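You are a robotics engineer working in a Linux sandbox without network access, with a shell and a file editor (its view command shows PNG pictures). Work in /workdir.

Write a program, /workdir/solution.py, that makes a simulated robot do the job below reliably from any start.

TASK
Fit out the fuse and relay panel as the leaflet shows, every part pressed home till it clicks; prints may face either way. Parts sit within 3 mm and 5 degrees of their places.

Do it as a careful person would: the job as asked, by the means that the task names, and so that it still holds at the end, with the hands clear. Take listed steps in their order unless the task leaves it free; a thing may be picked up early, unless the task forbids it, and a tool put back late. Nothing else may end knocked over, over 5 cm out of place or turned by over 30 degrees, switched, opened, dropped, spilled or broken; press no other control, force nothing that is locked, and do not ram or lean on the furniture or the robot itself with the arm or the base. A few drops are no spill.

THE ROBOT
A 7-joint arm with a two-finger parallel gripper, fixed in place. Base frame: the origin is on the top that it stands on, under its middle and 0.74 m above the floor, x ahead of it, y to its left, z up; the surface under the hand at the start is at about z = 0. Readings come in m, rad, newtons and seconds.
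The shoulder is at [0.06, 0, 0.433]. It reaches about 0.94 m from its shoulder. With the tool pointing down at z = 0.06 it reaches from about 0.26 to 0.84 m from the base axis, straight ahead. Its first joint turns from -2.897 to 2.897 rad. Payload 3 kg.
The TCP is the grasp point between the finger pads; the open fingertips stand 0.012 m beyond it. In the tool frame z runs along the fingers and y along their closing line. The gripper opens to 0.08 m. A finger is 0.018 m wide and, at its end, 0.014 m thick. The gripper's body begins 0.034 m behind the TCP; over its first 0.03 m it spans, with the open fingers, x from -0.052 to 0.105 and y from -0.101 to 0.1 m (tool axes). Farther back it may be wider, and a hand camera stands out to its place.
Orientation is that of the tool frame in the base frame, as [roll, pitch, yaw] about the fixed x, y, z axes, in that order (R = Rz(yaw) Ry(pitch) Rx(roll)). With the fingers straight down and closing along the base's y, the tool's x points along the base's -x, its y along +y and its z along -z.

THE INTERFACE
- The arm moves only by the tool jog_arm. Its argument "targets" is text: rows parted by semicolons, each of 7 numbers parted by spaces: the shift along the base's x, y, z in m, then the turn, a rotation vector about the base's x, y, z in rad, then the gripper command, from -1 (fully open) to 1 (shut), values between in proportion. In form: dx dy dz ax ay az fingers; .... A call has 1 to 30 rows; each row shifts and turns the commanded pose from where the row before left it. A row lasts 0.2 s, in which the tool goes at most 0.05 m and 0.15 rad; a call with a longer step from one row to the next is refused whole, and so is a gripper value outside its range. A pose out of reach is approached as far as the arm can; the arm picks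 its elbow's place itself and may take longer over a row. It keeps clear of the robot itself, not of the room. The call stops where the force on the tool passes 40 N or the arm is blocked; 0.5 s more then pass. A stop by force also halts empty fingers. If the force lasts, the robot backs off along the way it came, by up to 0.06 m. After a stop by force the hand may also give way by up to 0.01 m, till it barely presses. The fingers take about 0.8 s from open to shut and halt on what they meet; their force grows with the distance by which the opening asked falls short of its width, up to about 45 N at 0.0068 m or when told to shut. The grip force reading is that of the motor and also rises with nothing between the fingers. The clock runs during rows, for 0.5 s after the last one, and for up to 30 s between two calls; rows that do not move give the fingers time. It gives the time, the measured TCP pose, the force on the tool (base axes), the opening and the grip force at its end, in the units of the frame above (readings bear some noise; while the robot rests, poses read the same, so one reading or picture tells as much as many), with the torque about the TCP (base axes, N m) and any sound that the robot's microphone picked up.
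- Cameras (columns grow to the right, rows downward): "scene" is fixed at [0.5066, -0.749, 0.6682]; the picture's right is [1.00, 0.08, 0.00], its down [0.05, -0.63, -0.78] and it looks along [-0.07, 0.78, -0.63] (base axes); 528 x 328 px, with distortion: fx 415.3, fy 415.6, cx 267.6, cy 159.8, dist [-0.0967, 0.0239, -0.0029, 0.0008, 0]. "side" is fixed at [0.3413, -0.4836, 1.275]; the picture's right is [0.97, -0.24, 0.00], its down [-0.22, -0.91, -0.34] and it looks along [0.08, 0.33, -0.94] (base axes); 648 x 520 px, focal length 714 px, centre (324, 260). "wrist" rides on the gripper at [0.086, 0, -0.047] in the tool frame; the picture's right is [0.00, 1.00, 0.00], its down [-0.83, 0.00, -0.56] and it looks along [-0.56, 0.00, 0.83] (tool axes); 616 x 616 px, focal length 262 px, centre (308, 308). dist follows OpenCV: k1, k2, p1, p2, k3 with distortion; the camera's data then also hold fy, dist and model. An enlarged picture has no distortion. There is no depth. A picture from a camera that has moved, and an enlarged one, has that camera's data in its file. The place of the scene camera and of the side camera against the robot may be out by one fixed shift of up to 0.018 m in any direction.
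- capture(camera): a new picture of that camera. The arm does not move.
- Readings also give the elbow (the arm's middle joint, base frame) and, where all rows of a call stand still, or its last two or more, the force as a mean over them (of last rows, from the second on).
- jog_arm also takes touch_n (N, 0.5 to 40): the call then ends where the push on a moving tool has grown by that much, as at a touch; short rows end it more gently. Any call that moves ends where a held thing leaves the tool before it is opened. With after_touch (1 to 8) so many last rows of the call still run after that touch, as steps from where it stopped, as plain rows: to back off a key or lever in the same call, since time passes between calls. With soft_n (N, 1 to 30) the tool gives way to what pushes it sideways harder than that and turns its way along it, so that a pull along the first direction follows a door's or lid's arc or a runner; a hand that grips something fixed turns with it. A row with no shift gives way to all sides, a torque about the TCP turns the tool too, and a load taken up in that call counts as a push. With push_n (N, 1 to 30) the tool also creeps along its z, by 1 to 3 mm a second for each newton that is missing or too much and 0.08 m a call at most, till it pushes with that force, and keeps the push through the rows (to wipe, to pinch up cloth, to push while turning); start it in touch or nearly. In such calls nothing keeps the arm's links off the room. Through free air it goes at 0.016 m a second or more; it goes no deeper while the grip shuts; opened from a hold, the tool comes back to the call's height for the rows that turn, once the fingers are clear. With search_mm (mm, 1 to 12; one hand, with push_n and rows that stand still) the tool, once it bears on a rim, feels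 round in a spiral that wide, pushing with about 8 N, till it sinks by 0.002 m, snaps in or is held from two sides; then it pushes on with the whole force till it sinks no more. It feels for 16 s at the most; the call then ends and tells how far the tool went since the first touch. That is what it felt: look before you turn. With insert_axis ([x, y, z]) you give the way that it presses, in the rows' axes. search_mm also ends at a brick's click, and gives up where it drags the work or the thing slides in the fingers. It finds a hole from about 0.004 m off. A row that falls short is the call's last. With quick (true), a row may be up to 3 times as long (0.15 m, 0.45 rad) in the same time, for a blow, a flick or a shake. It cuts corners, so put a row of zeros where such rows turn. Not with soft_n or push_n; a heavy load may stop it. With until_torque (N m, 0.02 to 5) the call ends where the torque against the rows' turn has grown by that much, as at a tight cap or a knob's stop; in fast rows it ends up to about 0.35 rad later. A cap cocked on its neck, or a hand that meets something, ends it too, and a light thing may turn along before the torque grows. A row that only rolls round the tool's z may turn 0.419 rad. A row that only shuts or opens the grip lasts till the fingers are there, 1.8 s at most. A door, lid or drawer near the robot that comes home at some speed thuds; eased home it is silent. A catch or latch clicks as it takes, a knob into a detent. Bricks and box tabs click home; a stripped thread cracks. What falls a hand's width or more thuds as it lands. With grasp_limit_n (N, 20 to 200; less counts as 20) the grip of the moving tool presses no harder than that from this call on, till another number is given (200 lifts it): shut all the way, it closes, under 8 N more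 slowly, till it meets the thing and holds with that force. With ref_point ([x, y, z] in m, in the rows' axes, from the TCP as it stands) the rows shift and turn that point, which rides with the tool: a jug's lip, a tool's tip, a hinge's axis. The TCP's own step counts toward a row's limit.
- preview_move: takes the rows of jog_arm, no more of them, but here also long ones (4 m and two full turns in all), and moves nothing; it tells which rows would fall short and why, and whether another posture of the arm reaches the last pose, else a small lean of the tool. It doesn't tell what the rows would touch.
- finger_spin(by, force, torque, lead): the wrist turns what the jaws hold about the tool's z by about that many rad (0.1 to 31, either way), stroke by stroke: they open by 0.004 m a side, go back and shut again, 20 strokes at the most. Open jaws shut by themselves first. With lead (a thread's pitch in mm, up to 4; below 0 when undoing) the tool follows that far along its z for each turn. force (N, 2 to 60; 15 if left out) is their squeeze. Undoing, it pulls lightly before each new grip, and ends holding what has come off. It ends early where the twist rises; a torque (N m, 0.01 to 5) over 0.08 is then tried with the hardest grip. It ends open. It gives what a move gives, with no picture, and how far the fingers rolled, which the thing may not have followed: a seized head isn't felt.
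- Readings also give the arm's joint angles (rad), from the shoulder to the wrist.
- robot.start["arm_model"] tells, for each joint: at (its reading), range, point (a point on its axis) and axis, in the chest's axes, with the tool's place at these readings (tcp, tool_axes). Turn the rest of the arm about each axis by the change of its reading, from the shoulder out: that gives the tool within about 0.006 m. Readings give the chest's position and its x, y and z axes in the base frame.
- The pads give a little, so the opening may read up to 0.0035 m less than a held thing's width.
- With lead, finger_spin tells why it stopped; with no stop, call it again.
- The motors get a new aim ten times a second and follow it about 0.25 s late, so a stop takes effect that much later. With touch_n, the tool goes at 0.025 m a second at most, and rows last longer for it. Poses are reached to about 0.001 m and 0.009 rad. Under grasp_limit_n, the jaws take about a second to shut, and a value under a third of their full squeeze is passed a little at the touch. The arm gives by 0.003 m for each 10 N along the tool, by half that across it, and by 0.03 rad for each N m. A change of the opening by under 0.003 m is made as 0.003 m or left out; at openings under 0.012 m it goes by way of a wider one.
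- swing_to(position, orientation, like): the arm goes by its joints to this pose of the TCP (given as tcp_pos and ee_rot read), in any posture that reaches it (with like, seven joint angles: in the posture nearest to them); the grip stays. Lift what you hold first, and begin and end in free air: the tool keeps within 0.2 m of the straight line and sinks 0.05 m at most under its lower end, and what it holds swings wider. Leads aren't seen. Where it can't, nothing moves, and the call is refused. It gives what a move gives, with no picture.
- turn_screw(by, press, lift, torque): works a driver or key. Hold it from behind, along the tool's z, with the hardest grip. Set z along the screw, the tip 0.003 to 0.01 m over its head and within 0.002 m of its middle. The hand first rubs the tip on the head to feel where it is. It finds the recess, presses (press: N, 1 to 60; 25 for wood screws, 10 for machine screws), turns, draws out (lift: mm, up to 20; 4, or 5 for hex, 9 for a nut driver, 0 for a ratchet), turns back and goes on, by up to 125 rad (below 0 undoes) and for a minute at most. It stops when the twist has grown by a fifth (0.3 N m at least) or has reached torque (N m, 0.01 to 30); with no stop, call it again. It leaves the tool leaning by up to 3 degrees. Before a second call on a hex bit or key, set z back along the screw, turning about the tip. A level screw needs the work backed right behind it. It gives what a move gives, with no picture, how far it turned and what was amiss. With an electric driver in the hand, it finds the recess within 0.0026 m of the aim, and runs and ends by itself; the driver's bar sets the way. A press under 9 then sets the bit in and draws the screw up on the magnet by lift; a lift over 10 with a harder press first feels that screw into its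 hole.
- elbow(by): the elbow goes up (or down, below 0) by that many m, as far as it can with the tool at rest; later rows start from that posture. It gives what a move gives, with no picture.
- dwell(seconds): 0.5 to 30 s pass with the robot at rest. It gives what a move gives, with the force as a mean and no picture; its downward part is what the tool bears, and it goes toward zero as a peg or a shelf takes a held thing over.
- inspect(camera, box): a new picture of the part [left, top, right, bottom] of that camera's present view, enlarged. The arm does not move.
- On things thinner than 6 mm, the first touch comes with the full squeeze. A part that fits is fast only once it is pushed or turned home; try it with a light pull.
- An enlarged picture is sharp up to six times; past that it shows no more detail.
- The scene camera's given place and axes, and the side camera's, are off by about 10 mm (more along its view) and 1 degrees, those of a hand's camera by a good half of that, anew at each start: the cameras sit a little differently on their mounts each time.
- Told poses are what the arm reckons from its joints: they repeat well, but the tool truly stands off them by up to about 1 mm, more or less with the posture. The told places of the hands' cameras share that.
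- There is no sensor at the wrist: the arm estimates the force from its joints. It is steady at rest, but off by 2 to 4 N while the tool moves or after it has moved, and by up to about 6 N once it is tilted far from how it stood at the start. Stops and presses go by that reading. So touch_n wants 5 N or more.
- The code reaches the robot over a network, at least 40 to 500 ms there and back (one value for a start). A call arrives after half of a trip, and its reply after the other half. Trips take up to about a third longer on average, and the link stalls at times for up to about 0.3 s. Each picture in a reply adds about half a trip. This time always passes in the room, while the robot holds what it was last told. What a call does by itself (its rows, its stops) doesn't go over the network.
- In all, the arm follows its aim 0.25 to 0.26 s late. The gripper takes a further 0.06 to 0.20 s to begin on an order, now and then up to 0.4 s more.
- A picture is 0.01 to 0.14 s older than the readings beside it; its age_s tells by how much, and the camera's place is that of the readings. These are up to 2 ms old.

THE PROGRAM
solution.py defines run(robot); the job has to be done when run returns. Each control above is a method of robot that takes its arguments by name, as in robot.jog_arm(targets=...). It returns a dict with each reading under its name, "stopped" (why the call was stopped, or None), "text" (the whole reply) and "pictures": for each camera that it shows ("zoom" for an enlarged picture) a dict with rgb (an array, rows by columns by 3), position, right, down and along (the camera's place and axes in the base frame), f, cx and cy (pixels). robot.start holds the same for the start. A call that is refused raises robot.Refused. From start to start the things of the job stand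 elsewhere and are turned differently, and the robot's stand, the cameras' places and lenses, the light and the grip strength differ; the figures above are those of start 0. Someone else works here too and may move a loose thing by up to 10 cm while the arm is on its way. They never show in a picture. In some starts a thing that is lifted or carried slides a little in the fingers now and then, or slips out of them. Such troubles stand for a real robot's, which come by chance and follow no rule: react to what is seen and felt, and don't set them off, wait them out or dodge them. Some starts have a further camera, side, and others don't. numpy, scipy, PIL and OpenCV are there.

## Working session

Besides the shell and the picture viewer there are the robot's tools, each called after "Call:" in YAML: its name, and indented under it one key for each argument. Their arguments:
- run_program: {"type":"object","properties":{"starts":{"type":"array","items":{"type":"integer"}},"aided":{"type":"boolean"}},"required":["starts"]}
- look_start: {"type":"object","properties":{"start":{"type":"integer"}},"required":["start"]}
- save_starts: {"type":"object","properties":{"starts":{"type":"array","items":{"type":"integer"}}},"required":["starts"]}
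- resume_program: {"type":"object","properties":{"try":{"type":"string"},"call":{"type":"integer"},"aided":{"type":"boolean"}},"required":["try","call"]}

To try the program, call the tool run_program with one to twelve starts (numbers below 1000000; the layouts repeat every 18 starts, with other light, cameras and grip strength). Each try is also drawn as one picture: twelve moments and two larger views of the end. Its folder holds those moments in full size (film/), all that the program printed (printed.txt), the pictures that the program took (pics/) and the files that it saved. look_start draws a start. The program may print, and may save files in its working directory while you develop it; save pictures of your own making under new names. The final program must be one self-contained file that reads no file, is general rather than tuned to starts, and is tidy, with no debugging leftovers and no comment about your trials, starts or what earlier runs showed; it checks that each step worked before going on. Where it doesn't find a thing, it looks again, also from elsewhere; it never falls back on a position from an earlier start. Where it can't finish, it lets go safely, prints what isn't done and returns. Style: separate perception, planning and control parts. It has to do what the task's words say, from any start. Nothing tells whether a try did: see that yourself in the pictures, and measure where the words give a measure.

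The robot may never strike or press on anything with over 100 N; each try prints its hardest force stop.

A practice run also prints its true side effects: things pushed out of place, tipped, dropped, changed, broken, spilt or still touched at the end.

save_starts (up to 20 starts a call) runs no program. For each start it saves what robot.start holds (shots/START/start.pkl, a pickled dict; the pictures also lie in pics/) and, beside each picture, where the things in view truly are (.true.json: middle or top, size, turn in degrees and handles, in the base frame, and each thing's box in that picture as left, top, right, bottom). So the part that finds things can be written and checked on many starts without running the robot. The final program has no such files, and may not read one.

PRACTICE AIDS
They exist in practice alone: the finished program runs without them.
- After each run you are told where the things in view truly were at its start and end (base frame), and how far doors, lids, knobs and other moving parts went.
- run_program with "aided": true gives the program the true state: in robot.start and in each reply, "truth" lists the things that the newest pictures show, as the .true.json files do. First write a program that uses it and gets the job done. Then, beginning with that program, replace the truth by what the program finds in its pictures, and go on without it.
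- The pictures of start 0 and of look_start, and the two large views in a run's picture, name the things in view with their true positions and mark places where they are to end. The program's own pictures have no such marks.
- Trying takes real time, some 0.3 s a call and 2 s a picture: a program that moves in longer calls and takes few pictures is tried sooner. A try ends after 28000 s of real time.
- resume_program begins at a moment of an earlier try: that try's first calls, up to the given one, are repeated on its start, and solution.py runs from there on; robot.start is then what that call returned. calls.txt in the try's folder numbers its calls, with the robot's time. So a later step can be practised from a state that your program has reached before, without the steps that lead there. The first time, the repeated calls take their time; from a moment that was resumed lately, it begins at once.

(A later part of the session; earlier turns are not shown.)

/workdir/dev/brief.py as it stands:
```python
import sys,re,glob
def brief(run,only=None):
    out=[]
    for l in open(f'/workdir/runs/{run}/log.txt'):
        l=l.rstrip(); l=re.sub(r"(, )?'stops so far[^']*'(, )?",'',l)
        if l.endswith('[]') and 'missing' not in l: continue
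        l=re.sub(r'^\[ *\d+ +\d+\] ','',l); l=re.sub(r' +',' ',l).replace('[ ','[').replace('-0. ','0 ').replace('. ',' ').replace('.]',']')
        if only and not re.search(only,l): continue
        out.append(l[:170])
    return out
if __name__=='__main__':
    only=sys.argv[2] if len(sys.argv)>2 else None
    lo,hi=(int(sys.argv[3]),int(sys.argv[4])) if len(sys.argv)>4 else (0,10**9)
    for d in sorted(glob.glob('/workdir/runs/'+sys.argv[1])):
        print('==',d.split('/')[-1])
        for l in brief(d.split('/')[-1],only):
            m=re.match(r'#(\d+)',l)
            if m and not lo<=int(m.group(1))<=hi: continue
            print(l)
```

```bash
cd /workdir/dev; cat src/75_looking.py src/90_job.py
```

```text
# ======================================================================================
# Control: getting about and looking
# ======================================================================================

UNEXPLORED = Boxes.spanning((200, 1300, -1300, 1300, 0, 285), (0, 200, 280, 1300, 0, 285), (0, 200, -1300, -220, 0, 285))
NEAR, FAR = (0.26, 0, -0.26), (0.5, 0.25, 0, -0.25, -0.5)


class Scout:
    """Takes the hand round the bench and keeps the knowledge of it up to date."""

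    def __init__(self, driver, arm):
        self.driver, self.arm = driver, arm
        self.bench = Bench(spot_panel([View(picture) for picture in driver.reply['pictures'].values()]))
        self.load = Boxes()
        self.options, self.scores, self.blanks = {}, {}, {kind: [] for kind in KIT}

    def hand(self):
        return PALM + fingers(self.driver.opening) + self.load

    def travel(self, goal, joints, obstacles):
        """Goes to a posture in short swings, none of which ends with the wrist straight.

        A leg that the arm will not swing is followed with the tool.
        """
        driver, arm = self.driver, self.arm
        stops = arm.route(driver.joints, joints, self.hand(), obstacles)
        if stops is None:
            raise Trouble('there is no clear way')
        for stop, tool in zip(stops, [*arm.tools(stops)[:-1], goal]):
            for step in steps_between(driver.joints, stop, 1.0)[:-1]:
                if abs(step[5]) > 0.12:
                    driver.swing(arm.tools(step)[0], step)
            if not driver.swing(tool, stop):
                between = arm.tools(steps_between(driver.joints, stop, 0.15))[:-1]
                if not driver.follow(*[(one, 0.025) for one in (*between, tool)]):
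                    arm.refused.append(joints)
                    raise Trouble('the arm did not get through')

    def visit(self, place, toward, distance, obstacles, roll=None, blockers=Boxes()):
        """Brings the camera to look at a place; tells whether it got there."""
        goals, costs = lookouts(place, unit(toward), distance, self.driver.mount.true(), self.bench.screens() + blockers, roll)
        for _ in range(3):
            choice = best_posture(self.arm, goals, costs, self.hand(), obstacles, self.driver.joints)
            if choice is None:
                break
            try:
                self.travel(*choice, obstacles)
                return True
            except Trouble:
                costs = costs + 3 * (norm(goals[:, :3] - choice[0][:3], axis=(1, 2)) < 1)
        return False

    def mask(self, views, boxes=Boxes(), margin=0.003):
        for view in views:
            view.hide((fingers(view.opening) + PALM[:2]).grown(margin).at(view.tool) + boxes)

    def survey(self):
        """Finds the panel, the leaflet, the boards and the parts."""
        driver, bench = self.driver, self.bench
        driver.glide(pose(Z * max(0.36 - driver.tool[2, 3], 0)) @ driver.aim)
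        self.orient_panel()
        wide, tiles = self.sweep(NEAR, -0.16, Z, bench.room() + STAND + UNEXPLORED)
        self.place_leaflet(wide, 0.02)
        self.calibrate()
        self.place_leaflet(wide, 0.003)
        self.take_stock(tiles, NEAR, (0,))

    def orient_panel(self):
        """Tells the panel's front from its back by its labels, looking again until they show."""
        driver, bench = self.driver, self.bench
        for roll in (None, 0, np.pi / 2, -np.pi / 2):
            if self.visit(bench.place(0, 0), Z, 0.43, STAND + UNEXPLORED, roll):
                yaws = np.concatenate([np.arange(-8, 9, 2), np.arange(172, 189, 2)]) * DEG
                panel, score = align_labels(driver.zoom(bench.place(0, 0), 0.17), bench.panel, 0.05, yaws)
                if score > 0.42:
                    bench.panel = panel
                    return
                bench.panel = spot_panel([driver.look()])
        raise Trouble('the panel was not found')

    def sweep(self, columns, front, toward, obstacles):
        """Wide pictures from over the bench, along its back and its front, and enlarged ones that tile it."""
        wide, tiles = [], []
        for x, y in [(x, 0.06) for x in columns] + [(x, front) for x in columns[::-1]]:
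            if self.visit(self.bench.place(x, y), toward, 0.42, obstacles):
                wide.append(self.driver.look())
                for dx, dy in itertools.product((-0.1, 0.1), repeat=2):
                    tiles.append(self.driver.zoom(self.bench.place(x + dx, y + dy), 0.125))
        if len(wide) < 3:
            raise Trouble('the bench could not be looked over')
        return wide, tiles

    def place_leaflet(self, wide, margin):
        bench = self.bench
        self.mask(wide, STAND.grown(margin), margin)
        bench.table = table_tone(wide, bench.panel)
        bench.leaflet = find_leaflet(wide, bench.panel, bench.table)

    def calibrate(self):
        """Looks at the panel's labels from all sides to learn how the camera sits on the hand."""
        bench = self.bench
        middle_of_deck = bench.place(0, -0.015, DECK)
        low_things = Boxes.spanning((-550, 550, -350, 350, 0, 50)).at(bench.panel)
        obstacles = bench.room() + STAND + bench.screens().grown(0.02)[len(STAND):] + low_things
        inward = heading(self.arm.shoulder - middle_of_deck)
        views = []
        for twist in (0, 0.7, -0.7):
            for x, y, distance, roll in ((0, 0, 0.19, 0), (0.6, -0.2, 0.2, 1.6), (0, -0.65, 0.3, 1.0),
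                                         (0, -0.1, 0.33, -0.5), (-0.6, -0.2, 0.2, -1.6), (0, -0.6, 0.18, -2.5)):
                if self.visit(middle_of_deck, bench.panel[:3, :3] @ [x, y, 1], distance, obstacles, inward + roll + twist):
                    views.append(self.driver.zoom(middle_of_deck, 0.11))
            panel, misfit = calibrate(views, bench.panel, self.driver.mount)
            if misfit < 0.2 * MM:
                bench.panel = panel
                return
        raise Trouble('the camera could not be calibrated')

    def take_stock(self, tiles, columns, levels):
        """Finds the boards, and the poses that each loose part may have.

        Faint ones are also sought at these levels on the panel.
        """
        bench = self.bench
        screens = bench.screens().grown(0.003) + bench.cleared().loose().grown(MM)
        self.mask(tiles, screens + PANEL.at(bench.panel).grown(-2 * MM))
        bench.boards = find_boards(tiles, bench.panel, bench.table)

        def search(kind, zone, halves):
            return candidates(kind, bench.table, tiles, bench.panel @ pose(zone), halves, bench.fixtures(), bench.credence)

        self.options = {kind: search(kind, -Y * 0.055, (max(columns) + 0.19, 0.375))
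                        for kind in KIT if kind not in bench.fitted}
        found = self.choose()
        self.mask(tiles, screens)
        for (kind, fits), level in itertools.product(self.options.items(), levels):
            if kind not in found or found[kind][0] < (0.1 if level else 0.3):
                fits += search(kind, Z * level, (0.125, 0.075))
                fits.sort(key=lambda fit: -fit[0])
        self.choose()

    def choose(self):
        """Takes the loose parts to lie at the likeliest of their poses, other than where they were sought in vain."""
        found = assign({kind: [(score, frame) for score, frame in fits
                               if all(norm(middle(kind.shape, frame) - blank) > 0.012 for blank in self.blanks[kind])]
                        for kind, fits in self.options.items()})
        self.bench.parts = {**self.bench.cleared().parts, **{kind: frame for kind, (_, frame) in found.items()}}
        return found

    def find(self, kind):
        """Makes sure where a part lies, and looks the bench over again if it is not where it was."""
        bench = self.bench
        if self.examine(kind, kind.faintest):
            return
        front, outward = Z - 0.35 * bench.panel[:3, 1], Z + 0.35 * unit(bench.place(0, 0) * [1, 1, 0])
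        for columns, toward, care in ((NEAR, Z, 1.3), (NEAR, front, 1.15), (FAR, Z, 1.15), (NEAR, outward, 1), (FAR, front, 0.8)):
            if care <= 1:
                self.blanks[kind].clear()
            if self.seek(kind, columns, toward, care * kind.faintest):
                return
        raise Trouble(f'the {kind.name} was not found')

    def seek(self, kind, columns, toward, bar):
        """Looks the bench over, and examines the likeliest places of a part until its score at one passes a bar."""
        bench = self.bench
        self.driver.grip(0.08)
        self.take_stock(self.sweep(columns, -0.22, toward, bench.obstacles())[1], columns, (0, DECK))
        for _ in range(3):
            if self.examine(kind, bar):
                return True
            if kind in bench.parts:
                self.blanks[kind].append(middle(kind.shape, bench.parts[kind]))
                self.choose()
        return False

    def doubt(self, kind):
        """Looks the bench over for something that is more like a part than what has passed for it."""
        frame = self.bench.parts[kind]
        self.blanks[kind] = [middle(kind.shape, frame)]
        if not self.seek(kind, NEAR, Z, 1.15 * self.scores[kind]):
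            self.blanks[kind] = []
            self.choose()
            self.bench.parts[kind] = frame

    def examine(self, kind, bar):
        """Looks at a part closely from three sides, and from three more if unsure; tells whether it passes a bar."""
        bench, shape, frame = self.bench, kind.shape, self.bench.parts.get(kind)
        if frame is None:
            return False
        views, others = [], bench.fixtures() + bench.loose(kind)
        blockers = (others + bench.screens()).grown(-MM)
        for sides in (((0.45, -0.35), (-0.45, -0.35), (0, 0.05)), ((0.5, 0.15), (0, -0.6), (-0.5, 0.15))):
            place = middle(shape, frame)
            for x, y in sides:
                if self.visit(place, bench.panel[:3, :3] @ [x, y, 1], 0.22, bench.obstacles(), blockers=others):
                    views.append(self.driver.zoom(place, 0.042 + 0.45 * shape.size.max()))
            self.mask(views)
            floor = bench.panel[2, 3] + DECK * (place[2] > DECK and PANEL.at(bench.panel).distances(place).min() < 0.03)
            score, frame = pinpoint(kind, bench.table, views, frame, floor, blockers, bench.credence)
            if score < 0.6 * kind.faintest or score > 1.4 * kind.faintest and norm(middle(shape, frame) - place) < 0.025:
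                break
        if score < bar:
            return False
        self.scores[kind] = score
        bench.parts[kind] = settled(kind, bench.table, views, (score, frame), floor + np.array([0, 0.008]), blockers)
        return True

    def sight(self, kind):
        """The small level move that takes a part from where it is thought to lie to where the camera sees it."""
        bench, shape, frame = self.bench, kind.shape, self.bench.parts[kind]
        view = self.driver.zoom(middle(shape, frame), 0.012 + 0.6 * shape.size.max())
        self.mask([view], margin=MM)
        blockers = (bench.fixtures() + bench.loose(kind)).grown(-MM)
        score, seen = refit(kind, bench.table, [view], frame, blockers, (3 * MM, 1.5 * MM, 1.2 * MM))
        shift, spin = difference(seen @ pose(shape.middle), frame @ pose(shape.middle))
        if score < 0.5 * kind.faintest or norm(shift) > 3 * MM:
            raise Miss(f'the {kind.name} is not where it was')
        place = middle(shape, frame)
        return pose(place + shift * [1, 1, 0]) @ turn(Z * spin[2]) @ pose(-place)

    def has_slid(self, kind, local):
        """Whether the part in the hand is seen to sit otherwise than it was taken."""
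        size = kind.shape.size.max()
        view = self.driver.zoom(middle(kind.shape, self.driver.tool @ inv(local)), 0.015 + 0.6 * size)
        self.mask([view], margin=0.3 * MM)
        shift, spin = slide_in_hand(kind, self.bench.table, view, local)
        return abs(shift[2]) > 1.2 * MM + 0.04 * size or norm(spin) > 16 * DEG

    def sight_panel(self):
        """The small move that takes the panel from where it is thought to stand to where the camera sees it."""
        bench = self.bench
        view = self.driver.zoom(bench.place(0, -0.015, DECK), 0.11)
        panel = sight_panel(view, bench.panel, bench.fixtures() + bench.cleared().loose() + self.hand().at(view.tool))
        return np.eye(4) if panel is None else panel @ inv(bench.panel)
# ======================================================================================
# The job
# ======================================================================================

def fit_out(fitter):
    """Works through the leaflet; the cover stays off while a fuse is missing."""
    fitter.scout.survey()
    for kind in KIT:
        if kind.shape is COVER and any(other.shape is FUSE and other not in fitter.bench.fitted for other in KIT):
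            continue
        try:
            fitter.install(kind)
        except (Trouble, ValueError) as trouble:
            print(f'The {kind.name} is left out: {trouble}.')
            fitter.stand_clear()


def run(robot):
    fitter = Fitter(robot)
    try:
        fit_out(fitter)
    except (Trouble, ValueError, robot.Refused) as trouble:
        print(f'The work had to stop: {trouble}.')
    fitter.stand_clear()
    missing = [kind.name for kind in KIT if kind not in fitter.bench.fitted]
    print('Not fitted: ' + ', '.join(missing) + '.' if missing else 'Every part is pressed home.')
```

```bash
cd /workdir/dev; cat src/80_handling.py; cat t_exam.py exp_cover.py
```

```text
# ======================================================================================
# Control: handling the parts
# ======================================================================================

def holds_part(shape, local, opening):
    """Whether an opening of the fingers goes with a part held in this way, by its pins or by its body."""
    closing = np.abs(local[:3, 1])
    give = 3.8 * MM if shape is BUNG else 2.3 * MM
    return shape.size @ closing - give < opening < np.ptp(shape.corners @ closing) + 0.9 * MM


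class Fitter:
    """Takes the parts, lays them ready where need be, starts them in their places and presses them home."""

    def __init__(self, robot):
        self.driver, self.arm = Driver(robot), Arm(robot.start)
        self.scout = Scout(self.driver, self.arm)
        self.bench = self.scout.bench
        self.carried = None

    def planner(self):
        return Planner(self.arm, self.bench, self.driver.joints)

    def install(self, kind):
        """Fits one part, beginning anew from a look at it whenever a step fails."""
        self.bench.shunned, failures, misses = [], 0, 0
        for _ in range(24):
            self.scout.find(kind)
            try:
                hold = self.planner().fit(kind) if len(self.bench.shunned) < 3 else None
                if hold is None:
                    self.make_ready(kind)
                    continue
                self.take(kind, hold)
                clicks = self.driver.clicks
                self.start(kind, hold, fussy=failures < 2)
                self.press(kind, clicks)
                return
            except Trouble as trouble:
                self.put_back()
                failures, misses = failures + 1, misses + 1 if isinstance(trouble, Miss) else 0
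                if failures == 14:
                    raise
                if failures % 5 == 0:
                    self.bench.shunned = []
                if misses % 4 == 3:
                    self.scout.doubt(kind)
        raise Trouble(f'the {kind.name} could not be laid ready')

    def make_ready(self, kind):
        """Takes a part to where it can be fitted from, or else clears away one that is in the way."""
        if self.shift(kind, (0, 15)):
            return
        for other in self.planner().hindrances(kind):
            self.scout.find(other)
            if self.shift(other, (0, 15, 30)):
                return
        if not self.shift(kind, (30, 45)):
            raise Miss(f'there is no room to take the {kind.name}')

    def shift(self, kind, skews):
        """Carries or slides a part to a better spot; tells whether there was a way to."""
        planner = self.planner()
        if len(self.bench.shunned) < 2:
            hold = planner.move(kind, skews) or planner.drag(kind)
        else:
            hold = planner.drag(kind) or planner.move(kind, skews)
        if hold is None:
            return False
        if hold.slide is None:
            self.take(kind, hold)
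            self.set_down(kind, hold, hold.leave)
        else:
            self.slide(kind, hold)
        self.bench.parts[kind], self.bench.shunned = hold.rest, []
        return True

    def come_over(self, kind, hold):
        """Brings the hand over a part, and corrects the hold by a last look at it."""
        driver, scout, bench, way = self.driver, self.scout, self.bench, hold.take
        bench.shunned.append(way.tool)
        driver.grip(hold.opening)
        scout.travel(way.hover, way.joints, bench.obstacles())
        try:
            if not driver.glide(pose(way.back * 0.045) @ way.tool, 0.012):
                raise Miss(f'the hand was stopped over the {kind.name}')
            correction = scout.sight(kind)
        except Trouble:
            driver.withdraw(way)
            raise
        bench.parts[kind] = correction @ bench.parts[kind]
        return correction

    def slide(self, kind, hold):
        """Presses the shut fingertips on a part and draws it along, until they are there or sink off it."""
        driver, way = self.driver, hold.take
        place = middle(kind.shape, self.bench.parts[kind])
        tool = pose(apply(self.come_over(kind, hold), place[None])[0] - place) @ way.tool
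        if not driver.touch(raised(tool, 4 * MM), raised(tool, -4 * MM)):
            driver.withdraw(way)
            raise Miss(f'the fingers did not meet the {kind.name}')
        pressed = raised(driver.aim, -2.5 * MM)
        for leg in np.array_split(hold.slide, len(hold.slide) // 2):
            if not driver.follow(*[(pose(shift) @ pressed, 5.1 * MM) for shift in leg]) or (
                    driver.tool[2, 3] < pressed[2, 3] + 0.5 * MM):
                hold.rest = pose(leg[0] - hold.slide[-1] - 0.6 * (leg[-1] - leg[0])) @ hold.rest
                hover = pose(way.back * HOVER) @ driver.aim
                return driver.withdraw(Approach(driver.aim, hover, driver.joints, 0))
        driver.withdraw(hold.leave)

    def take(self, kind, hold):
        """Grips a part and lifts it."""
        driver, way = self.driver, hold.take
        way.tool = self.come_over(kind, hold) @ way.tool
        try:
            way.tool = self.reach_down(kind, way)
            driver.grip(0, limit=20 if kind.shape is COVER or abs(hold.local[2, 1]) > 0.5 else 200)
            if not holds_part(kind.shape, hold.local, driver.opening):
                raise Miss(f'the fingers did not close on the {kind.name}')
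        except Trouble:
            self.let_go(hold.opening, way)
            raise
        shift, spin = difference(inv(way.tool) @ driver.tool, np.eye(4))
        hold.local = nudged(hold.local, [shift[0], 0, shift[2], 0, spin[1], 0])
        hold.held, self.carried = driver.opening, (kind, hold)
        self.scout.load = kind.shape.solid.at(inv(hold.local))
        driver.withdraw(way)
        self.check_grip()

    def reach_down(self, kind, way):
        """Brings the fingers round a part; tips that go close to its floor feel for it.

        Gives the pose meant for the tool, with the height of the floor as it was felt.
        """
        driver, tool = self.driver, way.tool
        gap = fingers(0).at(tool).corners()[..., 2].min() - underside(kind.shape, self.bench.parts[kind])
        beyond = (gap + 4 * MM) / way.back[2] if gap < 2 * MM else 0
        if driver.touch(pose(way.back * 5 * MM) @ tool, pose(-way.back * beyond) @ tool):
            rounding = 0.35 * MM * abs(np.sin(2 * lean_of(tool)))
            early = driver.tool[2, 3] - tool[2, 3] + gap + rounding
            if not beyond or early > 2.5 * MM:
                raise Miss(f'the fingers met something beside the {kind.name}')
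            return raised(tool, early)
        if beyond:
            driver.glide(tool)
        return tool

    def check_grip(self):
        kind, hold = self.carried
        if abs(self.driver.opening - hold.held) > 2.5 * MM:
            raise Trouble(f'the {kind.name} slipped')

    def put_back(self):
        """Lays what the hand still holds where it was taken, or else right below."""
        driver = self.driver
        for attempt in range(4):
            if self.carried is None:
                return
            kind, hold = self.carried
            driver.glide(driver.aim)
            hold.held = driver.opening
            if hold.held < 2 * MM:
                self.carried, self.scout.load = None, Boxes()
            elif attempt < 3:
                with contextlib.suppress(Trouble):
                    self.set_down(kind, hold, hold.take)
            else:
                below = Approach(raised(driver.aim, -driver.aim[2, 3]), driver.aim, driver.joints, 0)
                driver.glide(below.tool, 5 * MM, touch_n=6)
                self.let_go(hold.opening, below)

    def set_down(self, kind, hold, way):
        """Lowers the part in the hand along a way until it rests, and lets it go."""
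        self.scout.travel(way.hover, way.joints, self.bench.obstacles(kind))
        self.check_grip()
        if self.driver.glide(pose(way.back * 0.035) @ way.tool, 0.015):
            self.driver.touch(pose(way.back * 4 * MM) @ way.tool, raised(way.tool, -3 * MM))
        self.let_go(hold.opening, way)

    def let_go(self, opening, way):
        self.driver.grip(opening)
        self.carried, self.scout.load = None, Boxes()
        self.driver.withdraw(way)

    def start(self, kind, hold, fussy):
        """Starts the part in the hand in its place, and lets it go; if fussy, not one that seems to have slid."""
        driver, scout, way = self.driver, self.scout, hold.leave
        scout.travel(way.hover, way.joints, self.bench.obstacles(kind))
        self.check_grip()
        goal = scout.sight_panel() @ hold.goal
        try:
            if not driver.glide(raised(goal @ hold.local, 0.04), 0.015):
                raise Trouble('the hand was stopped over the panel')
            self.check_grip()
            if fussy and scout.has_slid(kind, hold.local):
                raise Trouble(f'the {kind.name} slid in the fingers')
            self.enter(kind, goal @ hold.local)
        except Trouble:
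            driver.withdraw(way)
            raise
        self.bench.parts[kind] = goal
        self.let_go(hold.width + LET_GO, way)

    def enter(self, kind, tool):
        """Pushes the part in the hand down into its socket, feeling round for it where it bears on the rim."""
        driver, depth = self.driver, kind.entry - kind.proud

        def left():
            return driver.tool[2, 3] - tool[2, 3]

        driver.feel(raised(tool, depth + 2.5 * MM), raised(tool, -3.5 * MM), 16)
        for attempt in range(4):
            self.check_grip()
            if left() < (min(2.2 * MM, depth - 1.8 * MM) if attempt else 1.3 * MM):
                return
            if attempt == 3 or left() > depth + 4 * MM:
                break
            driver.search(2.5 + 0.5 * attempt)
            driver.feel(driver.aim, raised(driver.aim, -3.5 * MM - left()), 16)
        raise Trouble(f'the {kind.name} would not go in')

    def press(self, kind, clicks):
        """Presses a part that has been started until it is home; clicks tells how many were heard before that.

        The arm gives like a spring, so the depth that it is sent to sets the force.
        """
        driver, bench = self.driver, self.bench
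        way = self.planner().press(kind)
        if way is None:
            raise Trouble(f'there is no room to press the {kind.name}')
        driver.grip(0)
        self.scout.travel(way.hover, way.joints, bench.obstacles())
        driver.glide(raised(way.tool, 0.03), 0.02)
        near, home = raised(way.tool, kind.entry + 2 * MM), False
        for depth in (6, 8, 10, 10, 10):
            stopped = driver.feel(near, raised(way.tool, -MM * (5 if driver.clicks > clicks else depth)), 36)
            near, left = driver.aim, driver.tool[2, 3] - way.tool[2, 3]
            seated = left < 2 * MM if driver.clicks > clicks else depth == 10 and left < 0.8 * MM
            home = seated and not stopped and left > -3 * MM
            if home or left < -3 * MM:
                break
        driver.withdraw(way)
        if not home:
            raise Trouble(f'the {kind.name} did not go home')
        bench.parts[kind] = bench.home(kind)
        bench.fitted.append(kind)

    def stand_clear(self):
        self.put_back()
        self.driver.glide(raised(self.driver.aim, max(0.25 - self.driver.tool[2, 3], 0)))
from sv import *
import multiprocessing as mp, sys
cv2.setNumThreads(1)
def one(p):
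    d=pickle.load(open(p,'rb'))
    if not d['kind'].startswith(sys.argv[2]): return None
    run,n=p.split('/')[3],int(p.split('_')[-2])
    d=shot(p); m=d['v'].mount; vs=[unpack(q,m) for q in d['views']]; mask(vs,Boxes()); G,F=d['F']; k=d['k']
    try: b,_,_,_=run_state(run,n)
    except Exception: return None
    if k in b.fitted: b.fitted.remove(k)
    bl=(b.fixtures()+b.loose(k)+b.screens()).grown(-MM); place=middle(k.shape,G)
    floor=b.panel[2,3]+DECK*(place[2]>DECK and PANEL.at(b.panel).distances(place).min()<0.03); t=time.time()
    s,F=pinpoint(k,d['table'],vs,G,floor,bl,b.credence); c=k.shape.corners
    return '%s %d %s %.2f %s err %s tilt %s %s %.1fs'%(run,n,k.name,s,F[2,:3].round(2),mm(apply(F,((c.min(0)+c.max(0))/2)[None])[0]-d['truth']['centre']),d['truth']['tilt'],'cred %.2f'%b.credence(k.shape,F),time.time()-t)
with mp.Pool(2) as P:
    for r in P.imap(one,sorted(glob.glob('/workdir/runs/'+sys.argv[1]+'/shot_*_examine.pkl'))):
        if r: print(r,flush=True)
import pickle, time, os, resource
LOG = open('log.txt', 'w'); T0 = time.time()
np.set_printoptions(suppress=True, linewidth=200, precision=4)
cv2.setNumThreads(1)
def log(*a): print('[%4.0f %4.0f]' % (time.time() - T0, time.process_time()), *a, file=LOG, flush=True)
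def pack(v):
    return dict(rgb=cv2.imencode('.png', v.rgb)[1], told=v.told, focal=v.focal, centre=v.centre, tool=v.tool, opening=v.opening)
import traceback
NAMES = dict(zip([k.name for k in KIT], ['twenty amp fuse','ten amp fuse','five amp fuse','fifteen amp fuse','seven and a half amp fuse','thirty amp fuse','fuse cover','starter relay','lamp relay','flasher unit','ignition unit','diode block','test port bung']))
TRUTH = {}
CALLS = open('calls2.txt', 'w')
class Spy:
    def __init__(s, robot): s.robot = robot; s.n = 0; s.start = robot.start; s.Refused = robot.Refused
    def __getattr__(s, name):
        f = getattr(s.robot, name)
        def call(**k):
            s.n += 1
            try: r = f(**k)
            except s.Refused as e:
                log('#%d REFUSED' % s.n, name, np.round(k.get('like', 0), 2), e); raise
            for t in r.get('truth') or []: TRUTH[t['name']] = t
            if 'tcp_pos' in r:
                kk = {a: (b.split(';')[0] + ' x%d' % (b.count(';') + 1) if a == 'targets' else b) for a, b in k.items() if a not in ('like', 'position', 'orientation')}
                extra = [l for l in r['text'].splitlines() if l.split(':')[0] not in ('t', 'tcp_pos', 'ee_rot', 'ft_force', 'ft_torque', 'grip_width', 'finger_force', 'joint angles', 'elbow', 'chest position', 'chest axes') and not l.startswith(('joints allow', 'stops so far'))]
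                print(s.n, r['t'], name, kk, r['tcp_pos'], r['ee_rot'], 'F', r['ft_force'], 'w', r['grip_width'], r['finger_force'], 'q', r['joint angles'], np.round(k.get('like', 0), 2).tolist(), extra, file=CALLS, flush=True)
                odd = [l for l in extra if 'changed by as much as was asked' not in l and not l.startswith(('mean', 'heard: snap'))]
                if odd and name in ('jog_arm', 'swing_to'): log('#%d' % s.n, name, [l[:110] for l in odd])
            return r
        return call
def mm(v): return (np.asarray(v) * 1000).round(1)
def vec(F): return np.concatenate([mm(F[:3, 3]), np.degrees(Rotation.from_matrix(F[:3, :3]).as_rotvec()).round(1)])
def centre(shape, F): return apply(F, ((shape.corners.min(0) + shape.corners.max(0)) / 2)[None])[0]
def versus(kind, F):
    t = TRUTH.get(NAMES[kind.name])
    return '' if t is None else 'err %s tilt %.0f/%s' % (mm(centre(kind.shape, F) - t['centre']), np.degrees(np.arccos(np.clip(F[2, 2], -1, 1))), t.get('tilt'))
def wrap(cls, name, after=None, before=None):
    f = getattr(cls, name)
    def g(s, *a, **k):
        if before: before(s, *a, **k)
        try: r = f(s, *a, **k)
        except Trouble as e:
            if not hasattr(e, 'seen'): log('#%d  %s TROUBLE' % (SPY.n, name), e)
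            e.seen = 1; raise
        except Exception:
            log('#%d  %s CRASH' % (SPY.n, name), traceback.format_exc()[-700:]); raise
        if after: after(s, r, *a, **k)
        return r
    setattr(cls, name, g)
_zoom = Driver.zoom
RECENT = []
def zoom(s, *a):
    s.last = _zoom(s, *a); RECENT.append(pack(s.last)); del RECENT[:-24]; return s.last
Driver.zoom = zoom
def keep(tag, s, kind, F, count=1):
    pickle.dump(dict(tag=tag, kind=kind and kind.name, F=F, view=RECENT[-1], views=RECENT[-count:], error=s.driver.mount.error, table=s.bench.table, truth=kind and TRUTH.get(NAMES[kind.name])), open('shot_%03d_%s.pkl' % (SPY.n, tag), 'wb'))
LAST = {}
def spy_fn(name):
    f = globals()[name]
    def g(*a, **k):
        LAST[name + '_args'] = a; LAST[name] = f(*a, **k); return LAST[name]
    globals()[name] = g
for _n in ('pinpoint', 'slide_in_hand', 'refit'): spy_fn(_n)
wrap(Scout, 'travel'); wrap(Scout, 'find'); wrap(Scout, 'survey', lambda s, r: log('#%d surveyed' % SPY.n, vec(s.driver.mount.error)))
def stock(s, r, *a):
    log('#%d stock' % SPY.n, len(s.bench.boards), 'missing', [k.name for k in KIT if k not in s.bench.parts], 'off', [k.name for k, F in s.bench.parts.items() if NAMES[k.name] in TRUTH and norm(centre(k.shape, F) - TRUTH[NAMES[k.name]]['centre']) > 0.012])
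    keep('stock', s, None, None, len(a[0])); state(s)
wrap(Scout, 'take_stock', stock); wrap(Scout, 'doubt', None, lambda s, k: log('#%d DOUBT' % SPY.n, k.name))
def examined(s, r, k, bar):
    if k not in s.bench.parts: return
    log('#%d examine' % SPY.n, k.name, r, '%.2f' % LAST['pinpoint'][0], mm(middle(k.shape, inv(s.bench.panel) @ s.bench.parts[k])), s.bench.parts[k][2, :3].round(2), versus(k, s.bench.parts[k]))
    keep('examine', s, k, (LAST['pinpoint_args'][3], s.bench.parts[k]), len(LAST['pinpoint_args'][2]))
wrap(Scout, 'examine', examined)
wrap(Scout, 'sight', lambda s, r, k: log('#%d  sight %.2f' % (SPY.n, LAST['refit'][0]), mm(middle(k.shape, r @ s.bench.parts[k]) - middle(k.shape, s.bench.parts[k])), vec(r)[5]))
wrap(Scout, 'sight_panel', lambda s, r: log('#%d  panel' % SPY.n, vec(inv(s.bench.panel @ pose(Z * DECK)) @ r @ s.bench.panel @ pose(Z * DECK))))
wrap(Scout, 'has_slid', lambda s, r, k, l: (log('#%d  held' % SPY.n, r, mm(LAST['slide_in_hand'][0]), (LAST['slide_in_hand'][1] / DEG).round(1), versus(k, s.driver.last.tool @ inv(l))), keep('held', s, k, s.driver.last.tool @ inv(l))))
wrap(Fitter, 'reach_down', lambda s, r, k, way: log('#%d  down' % SPY.n, mm(r[2, 3] - way.tool[2, 3]), vec(inv(r) @ s.driver.tool)))
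wrap(Fitter, 'come_over')
wrap(Fitter, 'take', lambda s, r, k, h: log('#%d  took %.1f of %.1f' % (SPY.n, h.held * 1000, h.width * 1000)), lambda s, k, h: log('#%d take' % SPY.n, k.name, 'move' if h.rest is not None else 'FIT', 'cost %.1f lean %.0f->%.0f' % (h.cost, lean_of(h.tool) / DEG, lean_of(h.leave.tool) / DEG), 'closing', h.local[:3, 1].round(), mm(h.local[:3, 3])))
wrap(Fitter, 'slide', lambda s, r, k, h: log('#%d  slid to' % SPY.n, mm(middle(k.shape, inv(s.bench.panel) @ h.rest))), lambda s, k, h: log('#%d slide' % SPY.n, k.name, 'lean %.0f' % (lean_of(h.tool) / DEG), mm(h.slide[-1])))
wrap(Fitter, 'start'); wrap(Fitter, 'set_down', lambda s, r, k, h, w: log('#%d  set down' % SPY.n, '' if h.rest is None or w is h.take else mm(middle(k.shape, inv(s.bench.panel) @ h.rest)))); wrap(Fitter, 'make_ready')
FEELS = []
wrap(Driver, 'feel', lambda s, r, near, goal, force: FEELS.append((r, s.tool, s.force[2], s.clicks)))
wrap(Driver, 'search', lambda s, r, w: FEELS.append(('S', s.tool, s.force[2], s.clicks)))
_enter = Fitter.enter
def enter(s, kind, tool):
    del FEELS[:]; c = s.driver.clicks
    try: _enter(s, kind, tool)
    finally: log('#%d  enter' % SPY.n, *['%s%s F%.0f%s' % ({True: '!', False: '', 'S': 'S'}[r], mm((t[:3, 3] - tool[:3, 3]) @ np.transpose([unit(np.cross(tool[:3, 1], Z)), tool[:3, 1], Z])), f, 'c' * (k - c)) for r, t, f, k in FEELS])
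Fitter.enter = enter
_press = Fitter.press
def press(s, kind, c):
    del FEELS[:]
    try: _press(s, kind, c); log('#%d DONE' % SPY.n, kind.name)
    except Trouble as e: log('#%d  press TROUBLE' % SPY.n, e); raise
    finally: log('#%d  press' % SPY.n, *['%s%.1f F%.0f%s' % ('!' * r, 1000 * (t[2, 3] - 0.012 - (s.bench.home(kind)[2, 3] + kind.shape.corners[:, 2].max())), f, 'c' * (k - c)) for r, t, f, k in FEELS])
Fitter.press = press
def state(s):
    b = s.bench
    pickle.dump(dict(n=SPY.n, panel=b.panel, table=b.table, leaflet=b.leaflet, boards=b.boards, parts={k.name: f for k, f in b.parts.items()}, fitted=[k.name for k in b.fitted], error=s.driver.mount.error, told=s.driver.mount.told(), joints=s.driver.joints, start={k: v for k, v in SPY.start.items() if k != 'pictures'}), open('state_%03d.pkl' % SPY.n, 'wb'))
wrap(Fitter, 'planner', None, state)
_run = run
def run(robot):
    global SPY
    SPY = Spy(robot)
    try: _run(SPY)
    except Exception: log(traceback.format_exc()[-900:])
    log('end', SPY.n, resource.getrusage(0).ru_maxrss)
def fit_out(fitter):
    global lies_well
    fitter.scout.survey()
    kind = KIT[6]; bench = fitter.bench
    side = int(round(bench.panel[0, 3] * 100)) in (55, 50)
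    fitter.scout.find(kind)
    real = lies_well
    if side:
        lies_well = lambda shape, frame: abs(frame[2, 1]) > 0.9
        Planner.fitting_holds, fh = (lambda s, k, f, h: s.moving_holds(k, f, h, (0,))), Planner.fitting_holds
    else:
        bench.parts[kind] = moved(COVER, bench.parts[kind], [0, 0, 0, np.pi, 0, 0])
    for _ in range(2):
        log('spoil', side, fitter.shift(kind, (0, 15)))
        if lies_well(COVER, bench.parts[kind]): break
    if side: Planner.fitting_holds = fh
    lies_well = real
    bench.parts[kind] = laid(COVER, pose(middle(COVER, bench.parts[kind])) @ turn(Z * heading(bench.parts[kind][:, 0])) @ pose(-COVER.middle), 0)
    fitter.install(kind)
```

```bash
cd /workdir/dev; cat sv.py data.py t_look.py t_assign.py; ls ../runs | tail -12; ls ../runs/029_start10 | head -60; python3 brief.py '029*' 'examine|sight|TROUBLE|stock|spoil|DONE'
```

```text
import sys; sys.path.insert(0,'/workdir/dev')
from data import *
FITS=pickle.load(open('/workdir/dev/fits.pkl','rb'))
def unpack(p,m):
    v=View.__new__(View); v.rgb=cv2.imdecode(p['rgb'],1); v.told=p['told']; v.focal=p['focal']; v.centre=p['centre']; v.lens=None; v.mount=m; v.blurred={}; v.hidden=np.zeros(v.rgb.shape[:2],bool); v.tool=p['tool']; v.opening=p['opening']; return v
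def survey(i):
    d=pickle.load(open(glob.glob(f'/workdir/runs/01[56]_start{i}/survey.pkl')[0],'rb')); m=Mount(); m.samples=[d['told']]; m.error=d['error']; d['mount']=m
    for k in ('wide','tiles','cal'): d[k]=[unpack(p,m) for p in d[k]]
    return d
def truths():
    if not os.path.exists('/workdir/dev/th.pkl'):
        out={}
        for i in range(18):
            d=pickle.load(open(path_of(i),'rb')); out[i]=truth_of(i,d)
        pickle.dump(out,open('/workdir/dev/th.pkl','wb'))
    return pickle.load(open('/workdir/dev/th.pkl','rb'))
TH=truths()
def mask(views,boxes,margin=0.003):
    for view in views: view.hide((fingers(view.opening) + PALM[:2]).grown(margin).at(view.tool) + boxes)
def pad(t): return np.array([4.85,*t]) if len(t)==2 else t
def bench_of(i):
    l=pickle.load(open('/workdir/dev/large.pkl','rb'))[i]; b=Bench(l['panel']); b.table=pad(l['table']); b.leaflet=l['leaflet']; b.boards=l['boards']; return b
def shot(p):
    d=pickle.load(open(p,'rb')); d['table']=pad(d['table']); m=Mount(); m.error=d['error']; d['v']=unpack(d['view'],m); d['k']=d['kind'] and [k for k in KIT if k.name==d['kind']][0]; return d
def mm(v): return (np.asarray(v) * 1000).round(1)
def vec(F): return np.concatenate([mm(F[:3, 3]), np.degrees(Rotation.from_matrix(F[:3, :3]).as_rotvec()).round(1)])
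import json
def run_views(run,calls,mount):
    ins=[int(l.split()[0]) for l in open(f'/workdir/runs/{run}/calls.txt') if l.split()[-1]=='inspect']
    pics=sorted(glob.glob(f'/workdir/runs/{run}/pics/*_zoom.png'),key=lambda p:int(os.path.basename(p).split('_')[0]))
    out=[]
    for c in calls:
        p=pics[ins.index(c)]; j=json.load(open(p[:-3]+'json')); j['rgb']=cv2.imread(p)[...,::-1].copy(); v=View(j,mount); v.tool=v.told@inv(mount.told()); v.opening=0.03; out.append(v)
    return out
def run_state(run,n):
    p=[q for q in sorted(glob.glob(f'/workdir/runs/{run}/state_*.pkl'),key=lambda q:int(q.split('_')[-1][:-4])) if int(q.split('_')[-1][:-4])<=n][-1]; d=pickle.load(open(p,'rb')); K={k.name:k for k in KIT}
    b=Bench(d['panel']); b.table=pad(d['table']); b.leaflet=d['leaflet']; b.boards=d['boards']; b.parts={K[k]:f for k,f in d['parts'].items()}; b.fitted=[K[k] for k in d['fitted']]
    m=Mount(); m.samples=[d['told']]; m.error=d['error']; return b,m,Arm(d['start']),d['joints']
def inspects(run,n,count=3):
    return [c for c in (int(l.split()[0]) for l in open(f'/workdir/runs/{run}/calls.txt') if l.split()[-1]=='inspect') if c<=n][-count:]
KK={k.name.split()[0]:k for k in KIT}
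import sys; sys.path.insert(0,'/workdir/dev')
from sol import *
import pickle,glob,time,os
np.set_printoptions(suppress=True,linewidth=200,precision=3)
def load(path):
    d=pickle.load(open(path,'rb')); m=Mount(); d['mount']=m; V={}
    for tag,p,tool,aim,q in d['views']:
        p['rgb']=cv2.imdecode(p['rgb'],1); v=View(p,m); m.note(tool,v.told); v.aim=aim; v.q=q; v.reading=tool; V[tag]=v
    for v in V.values(): v.tool=v.told@inv(m.told())
    d['V']=V; return d
def sheet(ims,cols,size,labels=None,path='/tmp/m.png'):
    out=[]
    for k,im in enumerate(ims):
        im=np.clip(np.nan_to_num(im),0,255).astype(np.uint8)
        if im.ndim==2: im=np.dstack([im]*3)
        s=size/im.shape[1]; im=cv2.resize(im,None,fx=s,fy=s,interpolation=cv2.INTER_AREA if s<1 else cv2.INTER_CUBIC)
        if labels: cv2.putText(im,str(labels[k]),(2,12),0,0.45,(255,0,0),1)
        out.append(im)
    H=max(i.shape[0] for i in out); W=max(i.shape[1] for i in out); rows=(len(out)+cols-1)//cols
    S=np.zeros((rows*H,cols*W,3),np.uint8)
    for k,im in enumerate(out): S[k//cols*H:k//cols*H+im.shape[0],k%cols*W:k%cols*W+im.shape[1]]=im
    cv2.imwrite(path,S[...,::-1])
def path_of(i): return sorted(glob.glob(f'/workdir/runs/01[234]_start{i}/data.pkl'))[-1]
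def truth_of(i,d):
    th={t['name']:t for t in d['start']['truth']}
    for n,t in d['truth'].items(): th.setdefault(n,t)
    return th
def get(i):
    d=load(path_of(i)); P,E=pickle.load(open('/workdir/dev/cal.pkl','rb'))[i]; d['mount'].error=E; d['panel']=P; d['th']=truth_of(i,d); return d
TRUE=['twenty amp fuse','ten amp fuse','five amp fuse','fifteen amp fuse','seven and a half amp fuse','thirty amp fuse','fuse cover','starter relay','lamp relay','flasher unit','ignition unit','diode block','test port bung']
def table_of(d):
    g=Grid(d['panel'],0.35,0.15,0.004); V=d['V']
    return np.nanmedian(np.concatenate([V[k].sample(V[k].tone(),g.points).reshape(-1,3) for k in V if k.startswith('mid')]),0)[1:]
def overlay(v,shape,F,half=None,size=300,colour=(0,255,0)):
    c=apply(F,shape.middle[None])[0]; px=v.project(c); r=(half or norm(shape.size)/2+0.009)/v.pixel_size(c); s=size/(2*r)
    M=np.array([[s,0,size/2-s*px[0]],[0,s,size/2-s*px[1]]]); im=cv2.warpAffine(v.rgb,M,(size,size),flags=cv2.INTER_CUBIC)
    p,a,x,rim,pin=shape.edges(apply(inv(F),v.eye[None])[0]); q=v.project(apply(F,p))*s+M[:,2]
    for (u,w),r_,p_ in zip(q,rim,pin): cv2.circle(im,(int(u*16),int(w*16)),14,(255,0,255) if p_ else colour if r_ else (0,255,255),-1,cv2.LINE_AA,4)
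    return im
def centre_of(shape,F):
    c=shape.solid.corners().reshape(-1,3); return apply(F,((c.min(0)+c.max(0))/2)[None])[0]
from sv import *
run,n=sys.argv[1],sys.argv[2]
d=shot(glob.glob(f'/workdir/runs/{run}/shot_{n}_*.pkl')[0]); m=d['v'].mount
vs=[unpack(p,m) for p in d['views']]
print(d['truth'])
if d['tag']=='stock': sheet([v.rgb for v in vs],6,250,labels=list(range(len(vs))))
else:
    F=d['F'][1] if isinstance(d['F'],tuple) else d['F']
    sheet([v.rgb for v in vs]+[overlay(v,d['k'].shape,F,size=400) for v in vs],len(vs),400)
b,_,_,_=run_state(run,int(n)); print(vec(b.panel))
from sv import *
import multiprocessing as mp
cv2.setNumThreads(1)
def one(i):
    d=survey(i); b=bench_of(i); tiles=d['tiles']; t=time.time(); b.table=table_tone(d['wide'],b.panel)
    sc=Scout.__new__(Scout); sc.bench=b; sc.blanks={k:[] for k in KIT}; sc.take_stock(tiles,NEAR,(0,)); A=sc.choose(); s=''
    for k in KIT:
        if k not in A: s+=' %s none*'%k.name[:4]; continue
        e=norm(middle(k.shape,A[k][1])-middle(k.shape,FITS[i,k.name]['G']))/MM
        s+=' %.2f'%(A[k][0])+('*%s %.0f %s*'%(k.name,e,[(round(a,2),mm(middle(k.shape,inv(b.panel)@F)).round().tolist()) for a,F in sc.options[k][:3]]) if e>6 else '')
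    return '%2d %.0fs'%(i,time.time()-t)+s
if __name__=='__main__':
    with mp.Pool(2) as p:
        for s in p.imap(one,list(map(int,sys.argv[1:])) or range(18)): print(s,flush=True)
027_start64
027_start65
028_start66
028_start67
028_start68
028_start69
028_start70
028_start71
029_start0
029_start10
029_start11
029_start8
calls.txt
calls2.txt
film
film.png
log.txt
pics
printed.txt
shot_067_stock.pkl
shot_074_examine.pkl
shot_098_examine.pkl
shot_1004_stock.pkl
shot_1020_examine.pkl
shot_1034_examine.pkl
shot_1053_examine.pkl
shot_1079_examine.pkl
shot_1119_stock.pkl
shot_1137_examine.pkl
shot_1152_examine.pkl
shot_1175_examine.pkl
shot_139_stock.pkl
shot_155_examine.pkl
shot_174_examine.pkl
shot_190_examine.pkl
shot_227_stock.pkl
shot_243_examine.pkl
shot_259_examine.pkl
shot_284_examine.pkl
shot_308_examine.pkl
shot_349_stock.pkl
shot_356_examine.pkl
shot_371_examine.pkl
shot_419_stock.pkl
shot_435_examine.pkl
shot_452_examine.pkl
shot_469_examine.pkl
shot_484_examine.pkl
shot_506_examine.pkl
shot_525_examine.pkl
shot_540_examine.pkl
shot_586_stock.pkl
shot_602_examine.pkl
shot_619_examine.pkl
shot_635_examine.pkl
shot_643_examine.pkl
shot_665_examine.pkl
shot_690_examine.pkl
shot_713_examine.pkl
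shot_753_stock.pkl
shot_769_examine.pkl
shot_786_examine.pkl
shot_803_examine.pkl
shot_841_stock.pkl
shot_855_examine.pkl
shot_873_examine.pkl
shot_936_stock.pkl
shot_955_examine.pkl
solution.py
state_067.pkl
state_074.pkl
state_1004.pkl
== 029_start0
#56 stock 2 missing [] off []
#63 examine fuse cover True 0.16 [-204 47.8 18 ] [0 0 1] err [0 0.1 -0.1] tilt 0/0
#68 sight 0.15 [0.2 0.2 0 ] 0.1
spoil False True
#95 examine fuse cover True 0.13 [148 -209.3 10 ] [0 0 -1] err [0 0.4 -0.1] tilt 180/180
#100 sight 0.09 [-0.7 0.1 0 ] -0.0
#126 examine fuse cover True 0.16 [89 -204.7 10 ] [0 0 1] err [0.5 0.4 -0.1] tilt 0/0
#131 sight 0.11 [0.9 0 0 ] -0.3
#147 DONE fuse cover
== 029_start10
#67 stock 2 missing [] off []
#74 examine fuse cover True 0.12 [40.2 -166.1 10 ] [0 0 1] err [-0.5 -1 -0.1] tilt 0/0
#78 sight 0.19 [0 0.4 0 ] -0.2
spoil True True
#98 examine fuse cover False 0.04 [-100 -200 10.1] [0 0 1] err [-51.8 -9.7 -6 ] tilt 0/90
#139 stock 2 missing [] off []
#155 examine fuse cover False 0.05 [-49.2 -190.5 18.4] [0.01 1 -0.07] err [-1 -0.3 2.3] tilt 94/90
#174 examine fuse cover False 0.05 [232 -181.1 17.3] [0.01 1 -0.03] err [280.2 8.7 1.1] tilt 92/90
#190 examine fuse cover False 0.04 [-252.3 3 23.7] [0 1 0.05] err [-203.8 193.5 7.5] tilt 87/90
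#227 stock 2 missing [] off ['fuse cover']
#243 examine fuse cover False 0.03 [245.9 -190.1 18.5] [-0.01 1 -0.08] err [294.2 -0.2 2.3] tilt 94/90
#259 examine fuse cover True 0.09 [-63.9 -29.1 45 ] [0 0 -1] err [-15.4 161.2 28.9] tilt 180/90
#264 sight 0.06 [-0.2 -0.4 0 ] 2.8
#268 take TROUBLE the fingers did not close on the fuse cover
#284 examine fuse cover True 0.18 [-20.4 -25.4 45 ] [0 0 -1] err [28 164.8 28.9] tilt 180/90
#288 sight 0.12 [-1.3 -2.6 0 ] -0.3
#292 take TROUBLE the fingers did not close on the fuse cover
#308 examine fuse cover False 0.00 [-21.8 -28 45 ] [0 0 -1] err [26.7 162.2 28.9] tilt 180/90
#349 stock 2 missing [] off ['fuse cover', '7.5 A fuse']
#356 examine fuse cover False 0.00 [25.8 -41.7 55.8] [-0.06 0.14 0.99] err [74.3 148.5 39.6] tilt 9/90
#371 examine fuse cover True 0.16 [3.2 -27.6 49.9] [0.02 0.11 0.99] err [51.6 162.6 33.7] tilt 6/90
#375 sight 0.14 [-0.4 -1.4 0 ] 0.4
#379 take TROUBLE the fingers did not close on the fuse cover
#419 stock 2 missing [] off ['7.5 A fuse']
#435 examine fuse cover False 0.05 [-49 -190.4 18.4] [0.02 1 -0.07] err [-0.8 -0.1 2.3] tilt 94/90
#452 examine fuse cover False 0.06 [-252.3 3.1 24.4] [0.01 1 0.06] err [-203.8 193.6 8.2] tilt 87/90
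#469 examine fuse cover False 0.03 [231.9 -181 17 ] [0.01 1 -0.03] err [280.2 8.9 0.8] tilt 92/90
#484 examine fuse cover True 0.12 [2.2 -28 43 ] [0 0.2 -0.98] err [50.7 162.2 26.9] tilt 168/90
#489 sight 0.14 [-2.2 -1.5 0 ] 0.2
#491 slide TROUBLE the fingers did not meet the fuse cover
#506 examine fuse cover True 0.13 [19.2 0.3 51.5] [0 1 -0] err [67.7 190.5 35.4] tilt 90/90
#510 sight TROUBLE the fuse cover is not where it was
#525 examine fuse cover True 0.11 [39.6 2.9 52.4] [0.03 0.98 0.21] err [88 193 36.2] tilt 78/90
#529 sight 0.10 [-0.7 2.8 0 ] 0.9
#533 take TROUBLE the fingers did not close on the fuse cover
#540 examine fuse cover True 0.11 [24.9 2.1 55.1] [0.06 0.99 0.15] err [73.3 192.3 39 ] tilt 82/90
#547 sight TROUBLE the fuse cover is not where it was
#586 stock 2 missing [] off []
#602 examine fuse cover False 0.06 [-52.6 -184 12.5] [-0.02 0.05 1 ] err [-4.3 6.2 -3.6] tilt 3/90
#619 examine fuse cover False 0.06 [232.4 -181 19.1] [0.01 1 -0.04] err [280.7 8.9 2.9] tilt 92/90
#635 examine fuse cover False 0.02 [-251.7 3.4 24.5] [0.03 1 0.07] err [-203.2 193.9 8.4] tilt 86/90
#643 examine fuse cover True 0.12 [23 1.9 55.1] [0.06 0.99 0.13] err [71.5 192.1 38.9] tilt 83/90
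#647 sight 0.07 [0.1 1.4 0 ] -1.3
#651 take TROUBLE the fingers did not close on the fuse cover
#665 examine fuse cover True 0.11 [33.6 2.9 53.6] [0.03 0.98 0.21] err [82.1 193 37.4] tilt 78/90
#670 sight 0.15 [-0.2 2.6 0 ] 0.2
#674 take TROUBLE the fingers did not close on the fuse cover
#690 examine fuse cover True 0.13 [-10.1 3.3 54.1] [0.04 0.98 0.21] err [38.4 193.4 37.9] tilt 78/90
#694 sight 0.14 [0.3 2.3 0 ] -1.7
#698 take TROUBLE the fingers did not close on the fuse cover
#713 examine fuse cover False 0.00 [-9.8 5.6 54.1] [0.04 0.98 0.21] err [38.7 195.7 37.9] tilt 78/90
#753 stock 2 missing [] off []
#769 examine fuse cover False 0.05 [-49 -190.4 18.9] [0.02 1 -0.06] err [-0.8 -0.1 2.8] tilt 94/90
#786 examine fuse cover False 0.06 [-252.5 2.7 22.5] [0 1 0.06] err [-204 193.2 6.4] tilt 87/90
#803 examine fuse cover False 0.07 [232.2 -180.9 18.3] [0.02 1 -0.04] err [280.5 9 2.2] tilt 92/90
#841 stock 2 missing [] off ['fuse cover']
#855 examine fuse cover False 0.08 [25.1 -55.6 55.6] [0 0.01 1 ] err [73.5 134.5 39.5] tilt 1/90
#873 examine fuse cover False 0.05 [246 -190.3 17.9] [-0.01 1 -0.04] err [294.3 -0.5 1.8] tilt 93/90
#936 stock 2 missing [] off ['fuse cover']
#955 examine fuse cover True 0.09 [57.3 14.5 59.5] [0 1 0] err [105.8 204.6 43.4] tilt 90/90
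#960 sight 0.07 [1 2.7 0 ] -1.5
#964 take TROUBLE the fingers did not close on the fuse cover
#1004 stock 2 missing [] off []
#1020 examine fuse cover False 0.05 [-49.1 -190.1 16.3] [0.01 1 -0.07] err [-0.8 0.1 0.1] tilt 94/90
#1034 examine fuse cover True 0.12 [71.7 -23.2 56.8] [-0.05 -0.21 0.98] err [120.1 166.9 40.7] tilt 13/90
#1053 examine fuse cover True 0.11 [53.4 -11.4 51.9] [0.02 0.2 -0.98] err [101.9 178.7 35.8] tilt 168/90
#1058 sight 0.09 [1.7 1.3 0 ] 0.6
#1062 take TROUBLE the fingers did not close on the fuse cover
#1079 examine fuse cover False 0.00 [55.1 -10.1 51.9] [0.02 0.2 -0.98] err [103.6 180 35.8] tilt 168/90
#1119 stock 2 missing [] off ['fuse cover']
#1137 examine fuse cover False 0.08 [36.5 35.8 51.3] [0 -0.02 1 ] err [85 225.9 35.1] tilt 1/90
#1152 examine fuse cover True 0.12 [2.2 3.3 53.7] [-0.05 0.98 -0.21] err [50.7 193.5 37.5] tilt 102/90
#1156 sight 0.10 [-0.1 2.7 0 ] -0.1
#1160 take TROUBLE the fingers did not close on the fuse cover
#1175 examine fuse cover True 0.13 [-16.4 -30 41.4] [0 -0.04 -1 ] err [32 160.2 25.3] tilt 178/90
#1179 sight TROUBLE the fuse cover is not where it was
== 029_start11
#61 stock 2 missing [] off []
#68 examine fuse cover True 0.15 [-276.4 123.9 14 ] [-0.06 0.13 0.99] err [-0.1 0.8 -0.1] tilt 8/8
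#73 sight TROUBLE the fuse cover is not where it was
== 029_start8
#63 stock 2 missing [] off []
#71 examine fuse cover True 0.16 [-262.8 140.7 10 ] [0 0 1] err [-0.6 0.3 -0.1] tilt 0/0
#76 sight 0.14 [0 0.4 0 ] 0.0
spoil False True
#103 examine fuse cover True 0.09 [84.1 -247.2 10 ] [0 0 -1] err [0.1 -0.3 -0.1] tilt 180/180
#108 sight 0.07 [0 0.2 0 ] -0.2
#137 examine fuse cover True 0.13 [9.1 -224.5 10 ] [0 0 1] err [-0.3 -0.3 -0.1] tilt 0/0
#141 sight 0.12 [0.8 -0.8 0 ] 0.1
#157 DONE fuse cover
```

```bash
cd /workdir/dev; OMP_NUM_THREADS=1 python3 t_look.py 029_start10 155
```

```text
{'name': 'fuse cover', 'centre': [0.501, 0.139, 0.016], 'size': [0.121, 0.033, 0.02], 'yaw': -171.0, 'tilt': 90, 'foot_top_z': [0.0, 0.033]}
[549.5 329.2  -0.1   0.    0.   -0.1]
```

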